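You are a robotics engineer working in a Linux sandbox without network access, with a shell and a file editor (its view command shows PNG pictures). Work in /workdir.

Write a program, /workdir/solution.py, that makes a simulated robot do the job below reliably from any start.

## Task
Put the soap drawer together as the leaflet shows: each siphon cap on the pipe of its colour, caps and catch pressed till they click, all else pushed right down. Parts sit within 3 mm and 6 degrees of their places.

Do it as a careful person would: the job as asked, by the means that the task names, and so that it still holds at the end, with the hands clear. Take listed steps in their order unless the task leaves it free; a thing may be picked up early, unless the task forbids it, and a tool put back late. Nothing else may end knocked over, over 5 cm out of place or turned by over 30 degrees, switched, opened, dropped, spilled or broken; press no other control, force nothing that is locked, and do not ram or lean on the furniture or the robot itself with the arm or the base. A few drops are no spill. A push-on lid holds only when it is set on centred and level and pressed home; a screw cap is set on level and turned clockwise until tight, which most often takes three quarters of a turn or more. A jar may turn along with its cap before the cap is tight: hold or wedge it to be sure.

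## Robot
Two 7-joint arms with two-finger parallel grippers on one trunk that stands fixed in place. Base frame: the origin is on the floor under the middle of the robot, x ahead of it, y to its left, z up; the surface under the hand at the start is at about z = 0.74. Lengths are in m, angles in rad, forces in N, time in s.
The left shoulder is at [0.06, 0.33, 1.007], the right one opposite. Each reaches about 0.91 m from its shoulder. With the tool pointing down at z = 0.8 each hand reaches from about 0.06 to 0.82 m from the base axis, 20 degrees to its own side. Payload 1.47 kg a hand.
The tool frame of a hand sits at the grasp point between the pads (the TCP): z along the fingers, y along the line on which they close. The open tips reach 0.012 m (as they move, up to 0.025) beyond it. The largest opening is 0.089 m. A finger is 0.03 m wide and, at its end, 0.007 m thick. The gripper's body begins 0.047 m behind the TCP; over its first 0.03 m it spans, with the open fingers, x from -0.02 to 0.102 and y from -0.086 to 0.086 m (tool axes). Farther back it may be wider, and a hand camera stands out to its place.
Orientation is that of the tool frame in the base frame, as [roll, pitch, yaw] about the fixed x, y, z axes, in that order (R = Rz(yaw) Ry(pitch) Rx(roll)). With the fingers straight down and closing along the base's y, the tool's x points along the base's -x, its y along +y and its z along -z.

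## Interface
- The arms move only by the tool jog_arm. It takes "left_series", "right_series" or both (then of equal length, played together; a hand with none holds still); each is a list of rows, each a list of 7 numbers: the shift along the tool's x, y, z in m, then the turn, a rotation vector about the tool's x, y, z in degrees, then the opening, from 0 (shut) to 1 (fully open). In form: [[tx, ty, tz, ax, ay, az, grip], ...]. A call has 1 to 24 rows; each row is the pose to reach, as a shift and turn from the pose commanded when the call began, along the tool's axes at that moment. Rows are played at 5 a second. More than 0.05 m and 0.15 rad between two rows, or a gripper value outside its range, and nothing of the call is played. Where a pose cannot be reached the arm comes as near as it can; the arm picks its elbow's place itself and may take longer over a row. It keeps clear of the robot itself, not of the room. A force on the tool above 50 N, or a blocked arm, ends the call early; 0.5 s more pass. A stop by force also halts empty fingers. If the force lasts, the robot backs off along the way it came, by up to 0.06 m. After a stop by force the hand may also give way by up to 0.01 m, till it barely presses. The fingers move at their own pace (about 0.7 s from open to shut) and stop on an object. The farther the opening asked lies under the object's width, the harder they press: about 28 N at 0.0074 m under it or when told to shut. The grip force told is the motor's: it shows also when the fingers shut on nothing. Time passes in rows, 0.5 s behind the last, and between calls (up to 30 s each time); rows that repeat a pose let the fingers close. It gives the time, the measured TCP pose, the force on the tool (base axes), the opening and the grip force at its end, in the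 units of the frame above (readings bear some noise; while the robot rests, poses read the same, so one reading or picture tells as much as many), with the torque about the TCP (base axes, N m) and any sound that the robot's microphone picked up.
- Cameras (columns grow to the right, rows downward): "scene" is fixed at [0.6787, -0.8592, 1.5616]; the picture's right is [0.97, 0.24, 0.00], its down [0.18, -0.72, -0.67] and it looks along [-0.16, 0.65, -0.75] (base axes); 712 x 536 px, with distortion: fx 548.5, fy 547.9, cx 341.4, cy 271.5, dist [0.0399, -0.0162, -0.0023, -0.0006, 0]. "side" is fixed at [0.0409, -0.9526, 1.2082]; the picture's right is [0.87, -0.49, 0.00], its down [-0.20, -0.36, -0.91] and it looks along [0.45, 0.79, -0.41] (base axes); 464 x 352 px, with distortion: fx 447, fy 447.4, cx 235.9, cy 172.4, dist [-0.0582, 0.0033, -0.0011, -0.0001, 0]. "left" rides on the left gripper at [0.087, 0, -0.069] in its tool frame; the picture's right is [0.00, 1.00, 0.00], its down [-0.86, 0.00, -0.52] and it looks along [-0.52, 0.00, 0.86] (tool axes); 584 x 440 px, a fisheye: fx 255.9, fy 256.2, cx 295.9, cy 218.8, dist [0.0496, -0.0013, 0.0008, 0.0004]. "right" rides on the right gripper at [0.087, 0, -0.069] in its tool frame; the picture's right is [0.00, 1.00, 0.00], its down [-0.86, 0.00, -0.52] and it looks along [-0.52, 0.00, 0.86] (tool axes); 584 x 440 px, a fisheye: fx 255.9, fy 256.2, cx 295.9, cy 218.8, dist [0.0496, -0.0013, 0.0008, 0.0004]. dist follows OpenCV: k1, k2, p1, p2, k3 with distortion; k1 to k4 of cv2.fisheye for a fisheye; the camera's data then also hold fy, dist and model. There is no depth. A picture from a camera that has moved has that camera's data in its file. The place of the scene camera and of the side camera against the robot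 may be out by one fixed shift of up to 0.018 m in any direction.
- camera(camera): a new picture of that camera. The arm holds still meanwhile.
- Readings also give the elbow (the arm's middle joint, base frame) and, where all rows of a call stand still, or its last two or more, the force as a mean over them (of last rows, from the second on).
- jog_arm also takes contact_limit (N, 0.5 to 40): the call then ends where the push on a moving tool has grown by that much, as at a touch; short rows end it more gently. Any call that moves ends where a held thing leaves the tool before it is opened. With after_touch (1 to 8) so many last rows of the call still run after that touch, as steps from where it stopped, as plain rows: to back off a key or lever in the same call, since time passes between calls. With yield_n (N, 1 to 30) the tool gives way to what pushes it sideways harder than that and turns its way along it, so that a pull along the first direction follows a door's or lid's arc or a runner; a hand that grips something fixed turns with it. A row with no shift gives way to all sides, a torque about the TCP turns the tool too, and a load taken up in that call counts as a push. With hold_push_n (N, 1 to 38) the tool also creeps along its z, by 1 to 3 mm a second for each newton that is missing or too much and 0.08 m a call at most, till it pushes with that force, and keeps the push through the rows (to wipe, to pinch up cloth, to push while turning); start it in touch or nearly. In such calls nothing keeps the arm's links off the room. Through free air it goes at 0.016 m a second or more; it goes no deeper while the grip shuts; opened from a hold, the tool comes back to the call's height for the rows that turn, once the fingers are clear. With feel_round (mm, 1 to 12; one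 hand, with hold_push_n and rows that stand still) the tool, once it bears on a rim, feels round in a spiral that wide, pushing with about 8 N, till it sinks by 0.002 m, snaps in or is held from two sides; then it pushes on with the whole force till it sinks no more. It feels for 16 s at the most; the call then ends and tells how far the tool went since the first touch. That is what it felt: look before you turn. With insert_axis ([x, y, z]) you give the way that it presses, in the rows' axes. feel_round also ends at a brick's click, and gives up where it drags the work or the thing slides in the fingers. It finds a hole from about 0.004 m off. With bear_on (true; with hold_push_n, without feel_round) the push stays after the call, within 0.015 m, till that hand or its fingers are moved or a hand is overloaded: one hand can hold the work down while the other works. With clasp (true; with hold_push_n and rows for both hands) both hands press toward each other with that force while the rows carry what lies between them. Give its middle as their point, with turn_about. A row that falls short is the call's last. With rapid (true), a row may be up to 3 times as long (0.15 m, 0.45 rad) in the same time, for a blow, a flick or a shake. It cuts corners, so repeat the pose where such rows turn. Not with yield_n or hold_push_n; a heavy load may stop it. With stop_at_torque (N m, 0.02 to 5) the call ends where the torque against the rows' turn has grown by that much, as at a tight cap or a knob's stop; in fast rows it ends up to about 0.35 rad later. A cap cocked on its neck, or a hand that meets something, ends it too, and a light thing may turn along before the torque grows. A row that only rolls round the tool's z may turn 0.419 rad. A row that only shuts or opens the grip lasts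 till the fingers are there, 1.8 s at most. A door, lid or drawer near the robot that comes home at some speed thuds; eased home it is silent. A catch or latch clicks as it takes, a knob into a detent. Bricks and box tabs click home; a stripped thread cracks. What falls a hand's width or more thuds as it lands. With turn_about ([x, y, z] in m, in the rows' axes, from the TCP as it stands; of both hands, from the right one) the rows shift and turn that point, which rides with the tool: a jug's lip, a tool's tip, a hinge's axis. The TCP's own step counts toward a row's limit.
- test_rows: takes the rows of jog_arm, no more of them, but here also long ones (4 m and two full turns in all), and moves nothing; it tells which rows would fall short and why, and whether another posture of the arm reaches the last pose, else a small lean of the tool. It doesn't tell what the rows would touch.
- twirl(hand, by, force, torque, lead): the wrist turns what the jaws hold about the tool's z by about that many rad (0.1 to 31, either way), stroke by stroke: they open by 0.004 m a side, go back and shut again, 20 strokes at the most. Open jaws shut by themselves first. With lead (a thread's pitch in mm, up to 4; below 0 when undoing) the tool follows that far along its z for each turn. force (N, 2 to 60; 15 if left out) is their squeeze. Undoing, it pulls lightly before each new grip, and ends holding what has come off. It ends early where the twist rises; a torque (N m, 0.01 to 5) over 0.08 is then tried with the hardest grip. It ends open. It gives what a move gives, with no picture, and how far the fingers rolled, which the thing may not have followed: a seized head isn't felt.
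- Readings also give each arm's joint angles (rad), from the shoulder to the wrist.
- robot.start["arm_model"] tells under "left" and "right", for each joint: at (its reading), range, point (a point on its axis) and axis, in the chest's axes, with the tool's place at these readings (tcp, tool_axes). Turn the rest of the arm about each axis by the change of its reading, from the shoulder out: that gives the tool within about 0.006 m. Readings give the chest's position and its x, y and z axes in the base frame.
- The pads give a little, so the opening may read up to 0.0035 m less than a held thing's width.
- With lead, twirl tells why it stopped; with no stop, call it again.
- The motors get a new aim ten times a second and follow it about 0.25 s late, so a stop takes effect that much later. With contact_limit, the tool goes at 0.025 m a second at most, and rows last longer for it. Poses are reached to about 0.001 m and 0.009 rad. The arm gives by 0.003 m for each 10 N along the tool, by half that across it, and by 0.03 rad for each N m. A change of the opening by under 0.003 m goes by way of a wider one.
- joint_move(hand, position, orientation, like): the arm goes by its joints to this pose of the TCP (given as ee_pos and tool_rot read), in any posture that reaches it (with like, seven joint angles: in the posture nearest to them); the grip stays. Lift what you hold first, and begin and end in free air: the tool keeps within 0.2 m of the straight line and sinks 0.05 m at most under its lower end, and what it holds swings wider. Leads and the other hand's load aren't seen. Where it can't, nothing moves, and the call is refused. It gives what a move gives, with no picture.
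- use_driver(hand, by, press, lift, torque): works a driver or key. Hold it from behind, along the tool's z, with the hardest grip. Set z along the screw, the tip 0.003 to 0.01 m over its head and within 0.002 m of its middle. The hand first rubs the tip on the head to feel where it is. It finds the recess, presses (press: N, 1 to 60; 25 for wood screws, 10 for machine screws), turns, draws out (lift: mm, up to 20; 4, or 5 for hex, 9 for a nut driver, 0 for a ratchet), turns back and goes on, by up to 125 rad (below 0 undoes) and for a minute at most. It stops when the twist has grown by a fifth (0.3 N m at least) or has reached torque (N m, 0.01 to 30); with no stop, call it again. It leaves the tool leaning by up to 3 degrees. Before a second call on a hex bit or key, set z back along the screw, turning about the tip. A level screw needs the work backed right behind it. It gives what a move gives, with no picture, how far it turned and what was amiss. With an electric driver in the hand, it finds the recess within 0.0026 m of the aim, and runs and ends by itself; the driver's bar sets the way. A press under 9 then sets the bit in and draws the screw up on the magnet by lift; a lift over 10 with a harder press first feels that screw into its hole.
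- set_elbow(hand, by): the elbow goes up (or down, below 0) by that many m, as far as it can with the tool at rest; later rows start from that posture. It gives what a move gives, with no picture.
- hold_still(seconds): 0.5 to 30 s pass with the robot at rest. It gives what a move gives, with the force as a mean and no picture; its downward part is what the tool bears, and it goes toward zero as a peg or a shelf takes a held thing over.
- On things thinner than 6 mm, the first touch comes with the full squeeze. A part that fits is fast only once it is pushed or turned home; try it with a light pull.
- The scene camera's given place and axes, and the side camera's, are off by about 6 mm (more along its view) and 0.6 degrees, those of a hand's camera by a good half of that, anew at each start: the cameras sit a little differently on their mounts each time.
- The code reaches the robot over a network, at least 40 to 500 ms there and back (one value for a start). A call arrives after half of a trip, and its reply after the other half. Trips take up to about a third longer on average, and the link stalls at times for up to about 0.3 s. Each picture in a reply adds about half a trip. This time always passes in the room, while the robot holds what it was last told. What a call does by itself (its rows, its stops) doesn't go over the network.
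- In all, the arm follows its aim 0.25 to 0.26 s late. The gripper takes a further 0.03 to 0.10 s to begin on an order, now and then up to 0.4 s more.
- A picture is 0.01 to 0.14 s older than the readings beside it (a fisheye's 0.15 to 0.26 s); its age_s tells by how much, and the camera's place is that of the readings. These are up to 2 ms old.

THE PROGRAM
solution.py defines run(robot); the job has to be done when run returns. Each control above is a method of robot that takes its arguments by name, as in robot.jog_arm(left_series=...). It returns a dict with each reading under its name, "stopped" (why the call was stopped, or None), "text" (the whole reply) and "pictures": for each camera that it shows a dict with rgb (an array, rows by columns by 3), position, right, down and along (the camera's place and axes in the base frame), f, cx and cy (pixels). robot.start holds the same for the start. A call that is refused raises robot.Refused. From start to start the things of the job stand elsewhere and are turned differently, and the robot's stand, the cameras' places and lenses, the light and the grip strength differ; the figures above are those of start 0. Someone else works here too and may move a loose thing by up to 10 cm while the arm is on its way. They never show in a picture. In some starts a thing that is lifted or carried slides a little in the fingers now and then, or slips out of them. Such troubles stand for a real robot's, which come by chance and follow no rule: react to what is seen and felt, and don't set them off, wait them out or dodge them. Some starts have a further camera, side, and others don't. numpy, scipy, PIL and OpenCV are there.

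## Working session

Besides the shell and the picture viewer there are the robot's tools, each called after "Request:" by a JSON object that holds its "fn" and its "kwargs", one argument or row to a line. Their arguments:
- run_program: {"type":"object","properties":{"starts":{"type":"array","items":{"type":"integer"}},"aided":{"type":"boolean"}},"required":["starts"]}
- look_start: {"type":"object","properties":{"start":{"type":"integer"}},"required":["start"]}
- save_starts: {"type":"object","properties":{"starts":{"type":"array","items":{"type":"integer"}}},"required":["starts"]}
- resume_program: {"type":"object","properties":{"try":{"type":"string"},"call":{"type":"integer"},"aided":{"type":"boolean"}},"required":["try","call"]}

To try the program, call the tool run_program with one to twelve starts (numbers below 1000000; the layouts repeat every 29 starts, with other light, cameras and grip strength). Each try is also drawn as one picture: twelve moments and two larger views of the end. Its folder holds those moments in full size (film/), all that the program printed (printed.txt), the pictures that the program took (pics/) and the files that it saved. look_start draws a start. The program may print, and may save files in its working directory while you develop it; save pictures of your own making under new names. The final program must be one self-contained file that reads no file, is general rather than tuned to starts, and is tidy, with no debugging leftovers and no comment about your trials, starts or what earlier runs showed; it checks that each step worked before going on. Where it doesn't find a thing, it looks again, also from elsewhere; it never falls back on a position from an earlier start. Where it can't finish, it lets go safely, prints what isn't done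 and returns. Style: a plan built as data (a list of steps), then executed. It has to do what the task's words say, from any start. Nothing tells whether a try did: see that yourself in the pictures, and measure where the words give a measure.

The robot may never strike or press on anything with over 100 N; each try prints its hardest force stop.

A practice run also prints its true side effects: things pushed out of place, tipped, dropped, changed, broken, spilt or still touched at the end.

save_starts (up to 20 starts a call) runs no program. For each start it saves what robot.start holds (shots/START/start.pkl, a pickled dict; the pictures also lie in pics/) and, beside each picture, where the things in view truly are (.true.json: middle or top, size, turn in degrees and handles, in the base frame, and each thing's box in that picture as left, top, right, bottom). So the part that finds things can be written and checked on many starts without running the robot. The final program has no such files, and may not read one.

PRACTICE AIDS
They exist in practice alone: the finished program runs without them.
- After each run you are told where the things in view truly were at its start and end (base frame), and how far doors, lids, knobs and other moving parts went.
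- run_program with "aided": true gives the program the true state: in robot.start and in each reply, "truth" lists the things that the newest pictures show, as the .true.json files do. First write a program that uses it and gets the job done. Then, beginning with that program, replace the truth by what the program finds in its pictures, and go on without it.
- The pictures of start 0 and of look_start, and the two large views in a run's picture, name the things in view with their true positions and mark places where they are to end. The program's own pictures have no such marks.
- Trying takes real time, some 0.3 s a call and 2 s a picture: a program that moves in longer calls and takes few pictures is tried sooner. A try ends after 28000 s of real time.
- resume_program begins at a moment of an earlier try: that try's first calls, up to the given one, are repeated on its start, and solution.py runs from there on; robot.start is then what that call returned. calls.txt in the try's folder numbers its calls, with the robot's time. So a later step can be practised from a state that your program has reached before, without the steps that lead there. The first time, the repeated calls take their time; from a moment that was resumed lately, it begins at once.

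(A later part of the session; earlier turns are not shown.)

```bash
cd /workdir && cat src/40_find.py
```

```text
# ---------------------------------------------------------------- finding things

BEARINGS = np.arange(16, dtype=np.float32) * np.pi / 8
COMPASS = np.c_[np.cos(BEARINGS), np.sin(BEARINGS)]


def edge_maps(views, colour, grid, blockers):
    """For each outward bearing, how clearly the views show an edge of that colour at the grid's points."""
    total = np.zeros((len(BEARINGS), *grid.shape[:2]), np.float32)
    seen, sum_up = np.full(grid.shape[:2], 0.4, np.float32), np.ones((1, 3))
    for view in views:
        pixels, shown = view.cover(grid, blockers)
        seen += shown
        rgb, own = view.sample(pixels), view.sample(pixels, view.tint(colour))
        by_x, by_y = cv2.Sobel(rgb, -1, 0, 1), cv2.Sobel(rgb, -1, 1, 0)
        xx, yy, xy = (cv2.transform(product, sum_up) for product in (by_x * by_x, by_y * by_y, by_x * by_y))
        strength = ramp(np.sqrt(xx + yy) / (1 + 1.4 * cv2.transform(rgb, sum_up)), 0.03, 0.15)
        at = np.nonzero(shown & (strength > 0.05) & (cv2.dilate(own, None) > 0.1))
        bearing = np.arctan2(2 * xy[at], xx[at] - yy[at]) / 2
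        across = 1.2 * np.array([np.cos(bearing), np.sin(bearing)])
        ahead, behind = (map_coordinates(own, at + side * across, order=1) for side in (1, -1))
        facing = np.cos(bearing - BEARINGS[:, None])
        merit = np.where(facing > 0, behind * (1 - 0.5 * ahead), ahead * (1 - 0.5 * behind))
        total[:, at[0], at[1]] += strength[at] * merit * np.exp(8 * (facing * facing - 1))
    return np.stack([cv2.GaussianBlur(layer, (0, 0), 0.7) for layer in total / seen])


def level_outline(shape, frame, count=90):
    """Points on the level edges that outline a form from above, and their outward bearings."""
    middle = carry(frame, shape.middle)
    eyes = [middle + 0.3 * Z + 0.2 * turn(k * np.pi / 3 * Z) @ X for k in range(6)]
    index = np.concatenate([seen[outline] for seen, outline in
                            (shape.edges_from(carry(inverse(frame), eye)) for eye in eyes)])
    index = np.sort(index[np.abs(shape.tangents[index] @ frame[2, :3]) < 0.3])
    index = index[np.linspace(0, len(index) - 1, min(count, len(index))).astype(int)]
    across = np.cross(shape.tangents[index] @ frame[:3, :3].T, Z)
    across *= np.sign((across * (shape.outward[index] @ frame[:3, :3].T)).sum(1))[:, None]
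    return carry(frame, shape.points[index]), np.arctan2(across[:, 1], across[:, 0])


def resting(shape, rotation):
    """The frame, so turned, in which a form just touches the table, with its middle over the origin."""
    return pose(np.r_[-(rotation @ shape.middle)[:2], TABLE - (shape.corners @ rotation[2]).min()], rotation)


def rests_of(kind, slender=2.2):
    """A thing upright, and the other ways in which it may rest: no higher than `slender` times its least width."""
    frames, ups = [], []
    for rotation in (turn(np.pi / 2 * axis) for axis in (0 * Y, Y, -Y, X, -X, 2 * Y)):
        size = np.ptp(kind.shape.corners @ rotation.T, axis=0)
        if not frames or size[2] < slender * size[:2].min() and all(rotation[2] @ up < 0.9 for up in ups):
            ups += [same[2, :3] for same in kind.alike(pose(rotation=rotation))]
            frames.append(resting(kind.shape, rotation))
    return frames


def leanings_of(kind):
    """The ways in which a long, flat thing may lie propped on others."""
    along = kind.shape.lengthwise
    return [resting(kind.shape, turn(pitch * np.cross(along, Z)) @ turn(roll * along))
            for pitch in (0, 0.08, 0.16, 0.25) for roll in np.arange(8) * np.pi / 8 if along.any()]


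def sweep(kind, rests, views, spots, blockers, count):
    """The likeliest frames of a thing that rests in one of these ways with its middle near one of the spots."""
    shape, pitch, maps, found = kind.shape, 0.003, {}, []
    rim = int(np.linalg.norm(shape.corners - shape.middle, axis=1).max() / pitch) + 2
    low, high = spots.min(0)[:2], spots.max(0)[:2]
    grid = plane_grid(np.c_[low - rim * pitch, high + (rim + 1) * pitch], TABLE, pitch)
    rows, columns = np.array(grid.shape[:2]) - 2 * rim
    allowed = np.zeros((rows, columns), np.uint8)
    allowed[tuple(((spots[:, :2] - low) / pitch).astype(int).T)] = 1
    allowed = cv2.dilate(allowed, None)
    for rest in rests:
        points, bearings = level_outline(shape, rest)
        heights = np.rint((points[:, 2] - TABLE) / 0.006).astype(int)
        for height in set(heights) - set(maps):
            maps[height] = edge_maps(views, shape.colour, grid + np.float32(0.006 * height * Z), blockers)
        radius = np.linalg.norm(points[:, :2], axis=1).max()
        headings = np.arange(0, 2 * np.pi / (kind.fold if rest[2, 2] > 0.9 else 1), min(0.3, 2 * pitch / radius))
        merits = np.zeros((len(headings), rows, columns), np.float32)
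        sides = np.rint(bearings * 2 / np.pi + 0.01).astype(int) % 4
        for merit, heading in zip(merits, headings):
            cells = rim + np.rint((points @ turn(heading * Z).T)[:, :2] / pitch).astype(int)
            layers = np.rint((bearings + heading) * 8 / np.pi).astype(int) % 16
            sums = np.zeros((4, rows, columns), np.float32)
            for side, height, layer, (row, column) in zip(sides, heights, layers, cells):
                sums[side] += maps[height][layer, row:row + rows, column:column + columns]
            merit += allowed * np.sqrt(sums).sum(0) ** 2 / len(points)
        near, peaks = max(4, int(0.25 * radius / pitch)), []
        for _ in range(4 * count):
            k, row, column = np.unravel_index(merits.argmax(), merits.shape)
            frame = standing(*grid[row + rim, column + rim, :2], 0, headings[k]) @ rest
            if merits[k, row, column] > 0.03 and shape.boxes.at(frame).clearance(blockers, 0.0) > -0.009:
                peaks.append((merits[k, row, column], frame))
            alike = np.abs(wrapped(headings - headings[k])) < 0.5
            merits[alike, max(0, row - near):row + near + 1, max(0, column - near):column + near + 1] = 0
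        found += peaks[:count]
    return [frame for merit, frame in found if merit > 0.4 * max(merit for merit, _ in found)]


def clouds(colour, views, spots, blockers):
    """The largest clouds of points over the spots at which the views agree on a colour."""
    grid = plane_grid(np.c_[spots.min(0) - 0.03, spots.max(0) + 0.03][:2], TABLE, 0.004)
    layers = np.array([grid + np.float32(height * Z) for height in np.arange(0.002, 0.08, 0.005)])
    hits, seen = np.zeros((2, *layers.shape[:3]), np.float32)
    for view, k in itertools.product(views, range(len(layers))):
        pixels, shown = view.cover(layers[k], blockers)
        hits[k] += shown * view.sample(pixels, view.tint(colour))
        seen[k] += shown
    labels, _ = label(hits > np.maximum(1.3, 0.6 * seen), np.ones((3, 3, 3)))
    sizes = np.bincount(labels.ravel())[1:]
    return [layers[labels == k + 1] for k in np.argsort(-sizes)[:2] if sizes[k] > max(10, 0.1 * sizes.max())]


def touching_planes(shape, view, cloud):
    """Planes through the camera (outward normal, offset) all round the patch of colour that shows a cloud."""
    eye, size = view.frame[:3, 3], np.linalg.norm(np.ptp(shape.corners, axis=0))
    patches, _ = label(view.tint(shape.colour) > 0.5)
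    own = map_coordinates(patches, view.pixels(cloud).T[::-1], order=0)
    rays = view.rays(np.argwhere(np.isin(patches, own[own > 0]))[:, ::-1])
    sight = cloud.mean(0) - eye
    spots = rays * np.linalg.norm(sight)
    rays = rays[(np.linalg.norm(spots - sight, axis=1) < 0.65 * size) & ~view.blockers.grown(0.002).hide(eye, eye + spots)]
    if len(rays) < 20:
        return np.zeros((0, 4))
    axes = turn(swing_between(Z, unit(sight)))
    local = rays @ axes
    normals = unit(np.c_[COMPASS, -(local[:, :2] / local[:, 2:] @ COMPASS.T).max(0)]) @ axes.T
    return np.c_[normals, normals @ eye]


def tumbles(kind, views, cloud, count=8):
    """The likeliest frames, turned any way, in which a thing fills the patches of colour that show a cloud."""
    shape, chance = kind.shape, np.random.default_rng(0)
    planes = np.concatenate([touching_planes(shape, view, cloud) for view in views])
    if len(planes) <= len(BEARINGS):
        return []
    normals, offsets = np.r_[planes[:, :3], [-Z]], np.r_[planes[:, 3], -TABLE]
    corners = (shape.corners - shape.middle).astype(np.float32)

    def rated(rotations):
        wanted = offsets - ((normals @ rotations).astype(np.float32) @ corners.T).max(2)
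        weight = np.ones_like(wanted)
        for _ in range(5):
            weighted = normals.T * weight[:, None]
            middles = np.linalg.solve(weighted @ normals, weighted @ wanted[..., None])[..., 0]
            beyond = (middles @ normals.T - wanted) / 0.002
            beyond[:, -1] = 3 * beyond[:, -1].clip(0)
            share = np.where(beyond[:, :-1] > 0, 0.4, 1.0)
            weight = np.c_[share / (1 + beyond[:, :-1] ** 2), 9 * (beyond[:, -1] > 0)]
        return (share * np.log1p(beyond[:, :-1] ** 2)).sum(1) + beyond[:, -1] ** 2, middles

    rotations, frames = Rotation.from_quat(chance.normal(size=(3000, 4))).as_matrix(), []
    costs, _ = rated(rotations)
    for _ in range(count):
        first = best = rotations[costs.argmin()]
        for spread in (0.15, 0.1, 0.06, 0.03):
            near = best @ Rotation.from_rotvec(np.r_[[0 * Z], spread * chance.normal(size=(40, 3))]).as_matrix()
            near_costs, middles = rated(near)
            best, middle = near[near_costs.argmin()], middles[near_costs.argmin()]
        frames.append(pose(middle - best @ shape.middle, best))
        for same in kind.alike(pose(rotation=first)) + kind.alike(pose(rotation=best)):
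            costs[(rotations * same[:3, :3]).sum((1, 2)) > 1 + 2 * np.cos(0.6)] = np.inf
    return frames


def best_views(views, point, count):
    """The nearest views that show the point."""
    def rank(view):
        shown = view.shows(view.pixels(point)) and not view.blockers.hide(view.frame[:3, 3], point[None])[0]
        return np.linalg.norm(view.frame[:3, 3] - point) + (not shown)
    return sorted(views, key=rank)[:count]


def set_firmly(shape, frame, blockers):
    """The frame set square on the table, if the thing nearly stands so or has nothing else to lean on; or None."""
    *down, offset = shape.footings[(shape.footings[:, :3] @ frame[2, :3]).argmin()]
    swing = swing_between(frame[:3, :3] @ down, -Z)
    rotation = turn(swing) @ frame[:3, :3]
    firm = pose(carry(frame, shape.middle) - rotation @ shape.middle, rotation)
    drop = firm[2, 3] - TABLE - offset
    alone = shape.boxes.at(frame).clearance(blockers, 0.004) >= 0.004
    tolerance = (0.2, 0.006) if alone else (0.1, 0.002) if frame[2, 2] > 0.9 else (0, 0)
    return shifted(firm, -drop * Z) if np.linalg.norm(swing) < tolerance[0] and abs(drop) < tolerance[1] else None


def settled(kind, frame, blockers):
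    """A fit that starts from the frame; a thing that does not rest firmly on the table is free to lean."""
    firm = set_firmly(kind.shape, frame, blockers)
    frame, rise, lean = (frame, 0.003, 0.06) if firm is None else (firm, 0.0002, 0.001)
    return Fit(kind.shape, frame, leeway(frame, np.eye(3), (0.02, 0.02, rise), (lean, lean, 0.5)), blockers)


def right_way_round(kind, fit, views):
    """The fit or, where the pictures favour that, one of its half turns; all are judged at the very same place."""
    about = pose(kind.shape.middle * Z)
    turns = [np.eye(4)] + [about @ pose(rotation=turn(np.pi * axis)) @ inverse(about) for axis in kind.half_turns]
    rivals = [Fit(kind.shape, fit.frame @ half, 1e12 * np.eye(6), fit.blockers) for half in turns]
    for rival in rivals:
        adjust([rival], views, NEAR[-1:])
    best = max(rivals, key=lambda rival: rival.score + 0.015 * (rival is rivals[0]))
    return fit if best is rivals[0] else best


def doubt_of_rest(shape, frame, blockers):
    """How much it counts against a frame that the thing would be sunk in others, topple or be not upright."""
    corners, free = carry(frame, shape.corners), shape.boxes.at(frame).clearance(blockers)
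    feet = (corners - carry(frame, shape.filling.mean(0)))[corners[:, 2] < TABLE + 0.005, :2]
    topples = free > 0.004 and (not len(feet) or (feet @ COMPASS.T).max(0).min() < -0.003)
    sunk = max(-free, TABLE + 0.003 - corners[:, 2].min())
    return max(0.5 * ramp(sunk, 0.005, 0.009), 0.3 * topples, 0.08 * (frame[2, 2] < 0.9))


def identify(kind, rests, views, floors, blockers, tumbled):
    """The best fit of a thing that rests on one of the floors, each a set of level spots, or has tumbled; or None."""
    shape = kind.shape

    def fitted(frame):
        near, fit = best_views(views, carry(frame, shape.middle), 4), settled(kind, frame, blockers)
        adjust([fit], near, (6, 4, 2.5, 1.5))
        fit = right_way_round(kind, fit, near)
        astray = np.linalg.norm((np.concatenate(floors) - carry(fit.frame, shape.middle))[:, :2], axis=1).min()
        fit.score *= 1 - max(doubt_of_rest(shape, fit.frame, blockers), 0.5 * ramp(astray, 0.004, 0.008))
        return fit

    fits = [fitted(frame) for spots in floors if len(spots) for frame in sweep(
        kind, [shifted(rest, Z * (spots[0, 2] - TABLE)) for rest in rests], views, spots, blockers, 3)]
    for cloud in clouds(shape.colour, views, np.concatenate(floors), blockers) if tumbled else ():
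        fits += map(fitted, tumbles(kind, best_views(views, cloud.mean(0), 4), cloud))
    if fits and shape.lengthwise.any():
        best = max(fits, key=lambda fit: fit.score).frame
        fits += [fitted(best @ pose(0.015 * k * shape.lengthwise)) for k in range(-4, 5)]
    return max(fits, key=lambda fit: fit.score, default=None)


def opened(mask, size):
    return cv2.morphologyEx(mask, cv2.MORPH_OPEN, np.ones((size, size), np.uint8))


class Ground:
    """The table top on a grid of 5 mm: how far it extends, and what stands along its back."""

    def __init__(self, views):
        self.grid = plane_grid(WORK_AREA, TABLE, 0.005)
        covers = [view.cover(self.grid) for view in views]
        votes = sum(shown * (view.sample(pixels, view.tint("table")) - 0.3)
                    for view, (pixels, shown) in zip(views, covers))
        bare = (votes > 0.2).astype(np.uint8)
        _, labels, stats, _ = cv2.connectedComponentsWithStats(opened(bare, 5))
        largest = (labels == 1 + stats[1:, cv2.CC_STAT_AREA].argmax()).astype(np.uint8)
        corners = cv2.boxPoints(cv2.minAreaRect(cv2.findNonZero(largest)))
        top = cv2.fillConvexPoly(np.zeros_like(largest), np.rint(corners).astype(np.int32), 1)
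        _, labels = cv2.connectedComponents(opened(top * (1 - bare) * (self.grid[..., 0] > 0.72), 8))
        behind = np.cumsum(np.isin(labels, labels[top.any(1)][-10:]) & (labels > 0), 0) > 0
        self.inland = cv2.distanceTransform(top * ~behind, cv2.DIST_L2, 5) * 0.005
        (_, back), (first, _) = WORK_AREA
        strips = [(first + 0.005 * k, 0.005 * behind[:, k:k + 6].sum(0).max()) for k in range(0, len(behind[0]), 6)]
        self.back_row = Boxes.spanning([[(back - max(depth, 0.06), back + 0.2), (y - 0.005, y + 0.03),
                                         (TABLE - 0.01, TABLE + 0.27)] for y, depth in strips])

    def margin(self, points):
        """How far the points lie from the table's edges and from its back row."""
        cells = np.rint((points[..., :2] - self.grid[0, 0, :2]) / 0.005).astype(int)
        return self.inland[tuple(np.moveaxis(cells.clip(0, np.array(self.inland.shape) - 1), -1, 0))]

    def floors(self, at, point, within, long):
        """Spots near a point where a thing may lie: on the table, on the rack, in the shell or, if long, across it."""
        spots = self.grid[self.inland > 0.012]
        spots = spots[np.linalg.norm((spots - point)[:, :2], axis=1) < within]
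        floors = []
        for kind, half, levels in ((RACK, (0.085, 0.125), [0.008]), (SHELL, (0.075, 0.102), [0.004] + [0.052] * long)):
            if kind in at:
                over = (np.abs(carry(inverse(at[kind]), spots)[:, :2]) < half).all(1)
                floors += [spots[over] + level * Z for level in levels]
                spots = spots[~over]
        return [spots] + floors
```

```bash
cd /workdir && cat src/50_arm.py src/60_cell.py
```

```text
# ---------------------------------------------------------------- the arms

SHUT, IDLE_OPENING, FULL_OPENING = 0.0012, 0.012, 0.089
DOWN = np.diag([-1.0, 1.0, -1.0])


def tip_reach(opening):
    """How far the finger tips stand beyond the TCP; they swing forward as they shut."""
    return np.sqrt(0.055 ** 2 - (opening / 2 - 0.009) ** 2) - 0.03


@functools.lru_cache(None)
def hand_boxes(opening):
    """The gripper, its camera and the wrist in the tool's frame."""
    tip, side = tip_reach(opening) * 1000, opening * 500
    spans = [[span(18), span(40), (-47, tip - 42)], [(-26, 36), span(53), (-150, -45)],
             [(-62, -26), span(35), (-118, -72)], [(36, 116), span(24), (-102, -54)],
             [span(44), span(44), (-290, -150)]]
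    for s in (-1, 1):
        spans += [[span(15), (s * side, s * (side + 7)), (tip - 42, tip)],
                  [span(10), (s * side, s * (side + 13.5)), (tip - 45, tip - 7)],
                  [span(17), (s * (side + 2), s * (side + 26)), (tip - 55, tip - 36)],
                  [span(17), (s * (side + 2), s * (side + 50)), (-85, tip - 55)]]
    return Boxes.spanning(np.array(spans) / 1000)


class Chain:
    """An arm's kinematics, for many postures at once."""

    def __init__(self, start, side):
        model = start["arm_model"][side]
        chest = pose(start["chest position"], np.transpose(start["chest axes"]))
        self.zero, self.range = np.array(model["at"]), np.array(model["range"])
        self.points, self.axes = carry(chest, model["point"]), unit(np.array(model["axis"]) @ chest[:3, :3].T)
        self.tool = chest @ pose(model["tcp"], Rotation.from_matrix(np.transpose(model["tool_axes"])).as_matrix())
        self.shoulder = self.points[0]
        self.limits = self.range + [0.15, -0.15]
        self.limits[3, 0] = 0.72

    def forward(self, joints):
        """The tool frames, and each joint's point and axis."""
        frames, points, axes = np.tile(np.eye(4), (len(joints), 1, 1)), [], []
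        for point, axis, angle in zip(self.points, self.axes, (joints - self.zero).T):
            points.append(frames[:, :3, :3] @ point + frames[:, :3, 3])
            axes.append(frames[:, :3, :3] @ axis)
            step = np.tile(np.eye(4), (len(joints), 1, 1))
            step[:, :3, :3] = Rotation.from_rotvec(angle[:, None] * axis).as_matrix()
            step[:, :3, 3] = point - step[:, :3, :3] @ point
            frames = frames @ step
        return frames @ self.tool, np.stack(points, 1), np.stack(axes, 1)

    def slack(self, frames):
        """How much farther than these tool frames the arm could comfortably stretch."""
        wrist = frames[..., :3, 3] - 0.247 * frames[..., :3, 2] - self.shoulder
        along = (wrist * frames[..., :3, 2]).sum(-1)
        aside = np.sqrt(np.maximum((wrist ** 2).sum(-1) - along ** 2, 0))
        return 0.632 - np.hypot(along, aside - 0.076)

    def solve(self, frames):
        """Elbow-up postures for the tool frames, and which of them are well within the joints' ranges."""
        frames = np.asarray(frames).reshape(-1, 4, 4)
        if not len(frames):
            return np.zeros((0, 7)), np.zeros(0, bool)
        wrist = frames[:, :3, 3] - 0.247 * frames[:, :3, 2] - self.shoulder
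        rest = np.tile([0.0, 0.2, 0.0, 1.4, 0.0, 1.2, 0.0], (len(frames), 1))
        ahead = self.forward(rest[:1])[1][0, 5] - self.shoulder
        bearing = np.arctan2(wrist[:, 1], wrist[:, 0]) - np.arctan2(ahead[1], ahead[0])
        rest[:, 0] = np.sign(self.axes[0, 2]) * wrapped(bearing)
        joints = rest.copy()
        for k in range(22):
            reached, points, axes = self.forward(joints)
            swing = turn_of(frames[:, :3, :3] @ reached[:, :3, :3].transpose(0, 2, 1))
            if k == 0:
                joints[:, 6] = (swing * axes[:, 6]).sum(1)
                continue
            error = np.c_[frames[:, :3, 3] - reached[:, :3, 3], 0.3 * swing]
            slopes = np.concatenate([np.cross(axes, reached[:, None, :3, 3] - points), 0.3 * axes], 2)
            normal = slopes.transpose(0, 2, 1) @ slopes + 1e-4 * np.eye(6)
            step = (slopes @ np.linalg.solve(normal, error[..., None]))[..., 0]
            joints += step * np.minimum(1, 0.4 / (np.abs(step).max(1, keepdims=True) + 1e-9))
            joints[:, :6] = joints[:, :6].clip(*self.limits[:6].T)
        joints[:, 6] = wrapped(joints[:, 6])
        return joints, (np.linalg.norm(error, axis=1) < 0.002) & (np.abs(joints[:, 6]) < 2.85)

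    def links(self, joints):
        """Boxes round the upper arm, the forearm and the wrist."""
        frames, points, _ = self.forward(np.array([joints], float))
        line = [*points[0, [1, 3, 5]], carry(frames[0], -0.2 * Z)]
        middles, axes, halves = [], [], []
        for start, end in zip(line, line[1:]):
            along = unit(end - start)
            aside = unit(np.cross(along, Z + 0.01 * X))
            middles.append((start + end) / 2)
            axes.append(np.c_[along, aside, np.cross(along, aside)])
            halves.append([np.linalg.norm(end - start) / 2 + 0.04, 0.05, 0.05])
        return Boxes(np.array(middles), np.array(axes), np.array(halves))


def glide(start, end, stride=0.045, spin=None):
    """Frames a row apart on a straight line; the tool's z swings the short way while it rolls by `spin`."""
    swing = swing_between(start[:3, 2], end[:3, 2])
    if spin is None:
        spin = roll_between(start, end)
    way = end[:3, 3] - start[:3, 3]
    count = int(np.ceil(max(np.linalg.norm(way) / stride, np.hypot(np.linalg.norm(swing), spin) / 0.14, 1e-6)))
    return [pose(start[:3, 3] + share * way, turn(share * swing) @ start[:3, :3] @ turn(share * spin * Z))
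            for share in np.arange(1, count + 1) / count]


class Hand:
    """One arm with its gripper and camera: its newest readings and its plain moves."""

    def __init__(self, robot, side, order):
        self.robot, self.side, self.order = robot, side, order
        self.chain, self.lens = Chain(robot.start, side), Lens()
        self.outward = Y if side == "left" else -Y
        self.read(robot.start)
        self.asked = self.opening
        self.camera = inverse(self.frame) @ camera_frame(robot.start["pictures"][side])
        self.load, self.clicked = None, False

    def read(self, reply):
        side = self.side
        self.frame = pose(reply[f"{side}_ee_pos"], Rotation.from_euler("xyz", reply[f"{side}_tool_rot"]).as_matrix())
        self.force, self.joints = np.array(reply[f"{side}_force"]), np.array(reply[f"{side}_joint angles"])
        self.opening = float(np.clip(reply[f"{side}_opening"], 0, FULL_OPENING))

    def boxes(self):
        return hand_boxes(round(self.opening, 3)).at(self.frame)

    def body(self):
        return Boxes.joined([self.boxes(), self.chain.links(self.joints)])

    def held(self):
        return self.frame @ inverse(self.load.grasp.frame)

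    def rows(self, base, frames):
        moves = [twist_of(inverse(base) @ frame) for frame in frames]
        for before, move in zip(moves, moves[1:]):
            other_way = move[3:] - 2 * np.pi * unit(move[3:])
            move[3:] = min(move[3:], other_way, key=lambda spin: np.linalg.norm(spin - before[3:]))
        return {f"{self.side}_series": [[*move[:3].tolist(), *np.degrees(move[3:]).tolist(),
                                         min(1.0, self.asked / FULL_OPENING)] for move in moves]}

    def play(self, frames, **options):
        """Leads the tool through the frames; false where the robot stopped it early."""
        base, calls = self.frame, -(-len(frames) // 24)
        for chunk in np.array_split(np.array(frames), calls):
            reply = self.order("jog_arm", **self.rows(base, chunk), **options)
            self.clicked |= any(sound in str(reply.get("heard")) for sound in ("snap", "click"))
            if reply["stopped"]:
                return False
            base = chunk[-1]
        return True

    def rest(self, rows=1):
        return self.play([self.frame] * rows)

    def follow(self, frames):
        """Plays a path and waits for the arm; true if it has come to the path's end."""
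        if not self.play(frames + frames[-1:]):
            return False
        for _ in range(4):
            before = self.frame
            if gap(before, frames[-1])[0] < 0.005 or not self.rest() or gap(before, self.frame)[0] < 0.0005:
                break
        distance, angle = gap(self.frame, frames[-1])
        return distance < 0.012 and angle < 0.06

    def trim(self, target, within=0.0004, lever=0.05):
        """Works off what the arm's play leaves between the tool and a frame close by."""
        for attempt in range(6):
            distance, angle = gap(self.frame, target)
            if max(distance, angle * lever) < within * (1 + 0.25 * attempt):
                break
            self.play(glide(self.frame, between(self.frame, target, 1.0 if distance > 0.0015 else 0.7)))

    def feel(self, target, limit, stride=0.004):
        """Goes straight and slowly to the target; false if it met a push of `limit` on the way."""
        return self.play(glide(self.frame, target, stride), contact_limit=limit)

    def push(self, force, rows=6, **options):
        """Bears straight down with that force."""
        self.play([self.frame] * rows, hold_push_n=force, insert_axis=(-self.frame[2, :3]).tolist(), **options)

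    def set_opening(self, opening):
        self.asked = float(np.clip(opening, 0, FULL_OPENING))
        self.rest(2)

    def reaches_along(self, frames):
        """Whether the robot itself expects to follow these frames from its present posture."""
        picks = np.unique(np.linspace(0, len(frames) - 1, min(len(frames), 24)).round().astype(int))
        reply = self.robot.test_rows(**self.rows(self.frame, [frames[k] for k in picks]))
        return f"{self.side} hand would fall short" not in reply

# ---------------------------------------------------------------- the cell: what is where, and how to get about

SAFE_HEIGHT = TABLE + 0.078
FRESH_POSTURES = ((0, -0.22, 0, 2.12, 0, 1.24), (0, 0.33, 0, 1.46, 0, 1.35))


class Trouble(Exception):
    """Something did not go as meant; the step goes on from what is then seen."""


class NoWay(Trouble):
    """A hand cannot get to where it was sent."""


@dataclass(eq=False)
class Grasp:
    """The tool's frame in a thing's own, the width between the pads, and how poor a hold that is."""
    frame: np.ndarray
    width: float
    cost: float = 0.0


@dataclass
class Load:
    """What a hand holds and how; a doubtful load is set down, to be taken afresh."""
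    kind: Kind
    grasp: Grasp
    doubtful: bool = False


class Cell:
    """The two hands and all that is known of the table."""

    def __init__(self, robot):
        self.robot = robot
        self.hands = [Hand(robot, side, self.order) for side in ("left", "right")]
        self.at, self.fitted, self.watched, self.ground = {}, [], [], None

    def order(self, control, **arguments):
        """Works one of the robot's controls and takes down the readings; a slip ends what was going on."""
        reply = getattr(self.robot, control)(**arguments)
        for hand in self.hands:
            hand.read(reply)
        for hand in self.hands:
            if hand.load and (hand.opening < SHUT or f"({hand.side} hand): the held thing left" in str(reply["stopped"])):
                raise Trouble(f"the {self.release(hand, fallen=True).name} slipped out of the fingers")
        return reply

    def release(self, hand, fallen=False):
        """Takes down that a hand holds its load no longer: that stays where it is, or has fallen straight down."""
        kind, frame, hand.load = hand.load.kind, hand.held(), None
        if fallen and not self.holder(kind):
            frame = shifted(frame, Z * (TABLE + 0.004 - carry(frame, kind.shape.corners)[:, 2].min()))
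        self.note(kind, frame)
        return kind

    def other(self, hand):
        return self.hands[hand is self.hands[0]]

    def holder(self, kind):
        return next((hand for hand in self.hands if hand.load and hand.load.kind is kind), None)

    def where(self, kind):
        return self.holder(kind).held() if self.holder(kind) else self.at[kind]

    def note(self, kind, frame):
        """Takes down where a thing is; what is in the shell goes along with it."""
        if hand := self.holder(kind):
            hand.load.grasp = Grasp(inverse(frame) @ hand.frame, hand.load.grasp.width)
        for part in self.contents() if kind is SHELL and kind in self.at else ():
            self.at[part] = frame @ inverse(self.at[SHELL]) @ self.at[part]
        self.at[kind] = frame

    def contents(self):
        """The parts that are fitted to the shell or lie in it."""
        inside = [kind for kind, frame in self.at.items() if kind is not SHELL and (
            np.abs(carry(inverse(self.at[SHELL]) @ frame, kind.shape.middle)[:2]) < (0.078, 0.118)).all()]
        return list(dict.fromkeys(self.fitted + inside))

    def things(self, *without):
        """Boxes round all that is not in a hand."""
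        return Boxes.joined([kind.shape.boxes.at(frame) for kind, frame in self.at.items()
                             if kind not in without and not self.holder(kind)]
                            + ([self.ground.back_row] if self.ground else []))

    def screens(self, kind):
        """Boxes round the others, which may hide the thing from a camera or prop it up."""
        return Boxes.joined([other.shape.boxes.at(self.where(other)) for other in self.at if other is not kind])


def room(boxes, obstacles, far=0.03):
    """The least gap between the boxes and the table or the obstacles."""
    above = boxes.lowest() - TABLE
    return above if above < 0 else min(above, boxes.clearance(obstacles, far))


def outfit(hand):
    """The hand and what it holds, in the tool's frame."""
    boxes = [hand_boxes(round(opening, 3)) for opening in {hand.opening, hand.opening if hand.load else hand.asked}]
    return Boxes.joined(boxes + ([hand.load.kind.shape.boxes.at(inverse(hand.load.grasp.frame))] if hand.load else []))


def whole_arm(hand):
    return Boxes.joined([outfit(hand).at(hand.frame), hand.chain.links(hand.joints)])


def backed(tool, distance):
    return tool @ pose(-distance * Z)


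def effort(hand, frame, joints):
    """Roughly the seconds it takes to get to a frame."""
    swing = np.linalg.norm(swing_between(hand.frame[:3, 2], frame[:3, 2]))
    return max(gap(hand.frame, frame)[0] / 0.2, np.hypot(swing, joints[6] - hand.joints[6]) / 0.7)


def raised(hand, frame, height):
    """The frame lifted to at least that height, and drawn in where the arm would not reach it."""
    lifted = shifted(frame, Z * max(0.0, height - frame[2, 3]))
    short = min(0.0, hand.chain.slack(frame)) - hand.chain.slack(lifted)
    return shifted(lifted, unit((hand.chain.shoulder - frame[:3, 3]) * [1, 1, 0]) * 1.2 * max(0.0, short))


def route(hand, target, height, spin):
    """Up to a height, across and down again, with a pause at each corner."""
    up, over = raised(hand, hand.frame, height), raised(hand, target, height)
    rise = glide(hand.frame, up) + [up] if gap(hand.frame, up)[0] > 0.001 else []
    fall = [over] + glide(over, target) if gap(over, target)[0] > 0.001 else []
    return rise + glide(up, over, spin=spin) + fall


def clear_paths(hand, target, obstacles):
    """Paths to the target that keep clear of the obstacles and cross the table at a safe height."""
    chain, moving = hand.chain, outfit(hand)
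    ends = [(frame, room(moving.at(frame), obstacles), moving.at(frame).lowest()) for frame in (hand.frame, target)]

    def clear(frame):
        boxes, wide, low = moving.at(frame), 0.02, SAFE_HEIGHT
        for end, gap_there, lowest in ends:
            wide = min(wide, min(gap_there, 0.8 * gap_there) - 0.002 + 0.15 * gap(frame, end)[0])
            low = min(low, lowest - 0.004 + np.linalg.norm((frame - end)[:2, 3]) + 0.1 * gap(frame, end)[1])
        return boxes.lowest() >= low and room(boxes, obstacles) >= wide

    joints, roll = chain.solve(target)[0][0], roll_between(hand.frame, target)
    wanted = (np.sign(chain.axes[6] @ chain.tool[:3, 2]) * (joints[6] - hand.joints[6])
              + (joints[0] - hand.joints[0]) * chain.axes[0] @ target[:3, 2])
    heights = TABLE + np.arange(0.1, 0.42, 0.03)
    heights = [0.0, *heights[heights > min(hand.frame[2, 3], target[2, 3]) + 0.01]]
    for spin in sorted((roll, roll - np.copysign(2 * np.pi, roll)), key=lambda spin: abs(spin - wanted)):
        paths = (route(hand, target, height, spin) for height in heights)
        yield from itertools.islice((path for path in paths if all(map(clear, path))), 0, 5, 2)


def travel(cell, hand, target, aside=True):
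    """Takes a hand to a frame through free air; with `aside` the other hand makes way if need be."""
    other = cell.other(hand)
    there = Boxes.joined([outfit(hand).at(target), hand.chain.links(hand.chain.solve(target)[0][0])])
    if aside and there.clearance(whole_arm(other), 0.05) < 0.04:
        park(cell, other)
    for attempt in range(3):
        obstacles = Boxes.joined([cell.things(), whole_arm(other).grown(0.005)])
        path = next(filter(hand.reaches_along, clear_paths(hand, target, obstacles)), None)
        if path and hand.follow(path) and (abs(hand.joints[0]) < 2.8 or attempt == 2):
            return
        if aside and attempt == 0 and not is_parked(other):
            park(cell, other)
        elif attempt < 2:
            unwind(cell, hand, target)
    raise NoWay(f"the {hand.side} hand found no way")


def unwind(cell, hand, target):
    """Brings an arm into a fresh posture, high above its own side of the table, with the wrist set for the target."""
    postures = np.c_[FRESH_POSTURES, np.full(2, hand.chain.solve(target)[0][0, 6].clip(-2.8, 2.8))]
    frames = hand.chain.forward(postures)[0]
    hand.follow(glide(hand.frame, raised(hand, hand.frame, TABLE + 0.3)))
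    upright = turn(swing_between(hand.frame[:3, 2], -Z)) @ hand.frame[:3, :3]
    hand.follow(glide(hand.frame, pose(frames[:, :3, 3].mean(0), upright)))
    with contextlib.suppress(cell.robot.Refused):
        cell.order("set_elbow", hand=hand.side, by=0.3)
    for posture, frame in zip(postures, frames):
        with contextlib.suppress(cell.robot.Refused):
            cell.order("joint_move", hand=hand.side, position=frame[:3, 3].tolist(), like=posture.tolist(),
                       orientation=Rotation.from_matrix(frame[:3, :3]).as_euler("xyz").tolist())


def parking_spot(hand):
    return hand.outward * 0.46 + [0.38, 0, TABLE + 0.25]


def is_parked(hand):
    return np.linalg.norm(hand.frame[:3, 3] - parking_spot(hand)) < 0.03


def park(cell, hand):
    """Takes a hand out to its own side, clear of the work."""
    if not is_parked(hand):
        frames = [pose(parking_spot(hand), turn(heading * Z) @ DOWN) for heading in np.arange(12) * np.pi / 6]
        choices = [(effort(hand, frame, joints) + 0.5 * abs(joints[6]), k) for k, (frame, joints, fine)
                   in enumerate(zip(frames, *hand.chain.solve(frames))) if fine]
        travel(cell, hand, frames[min(choices)[1]], aside=False)
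```

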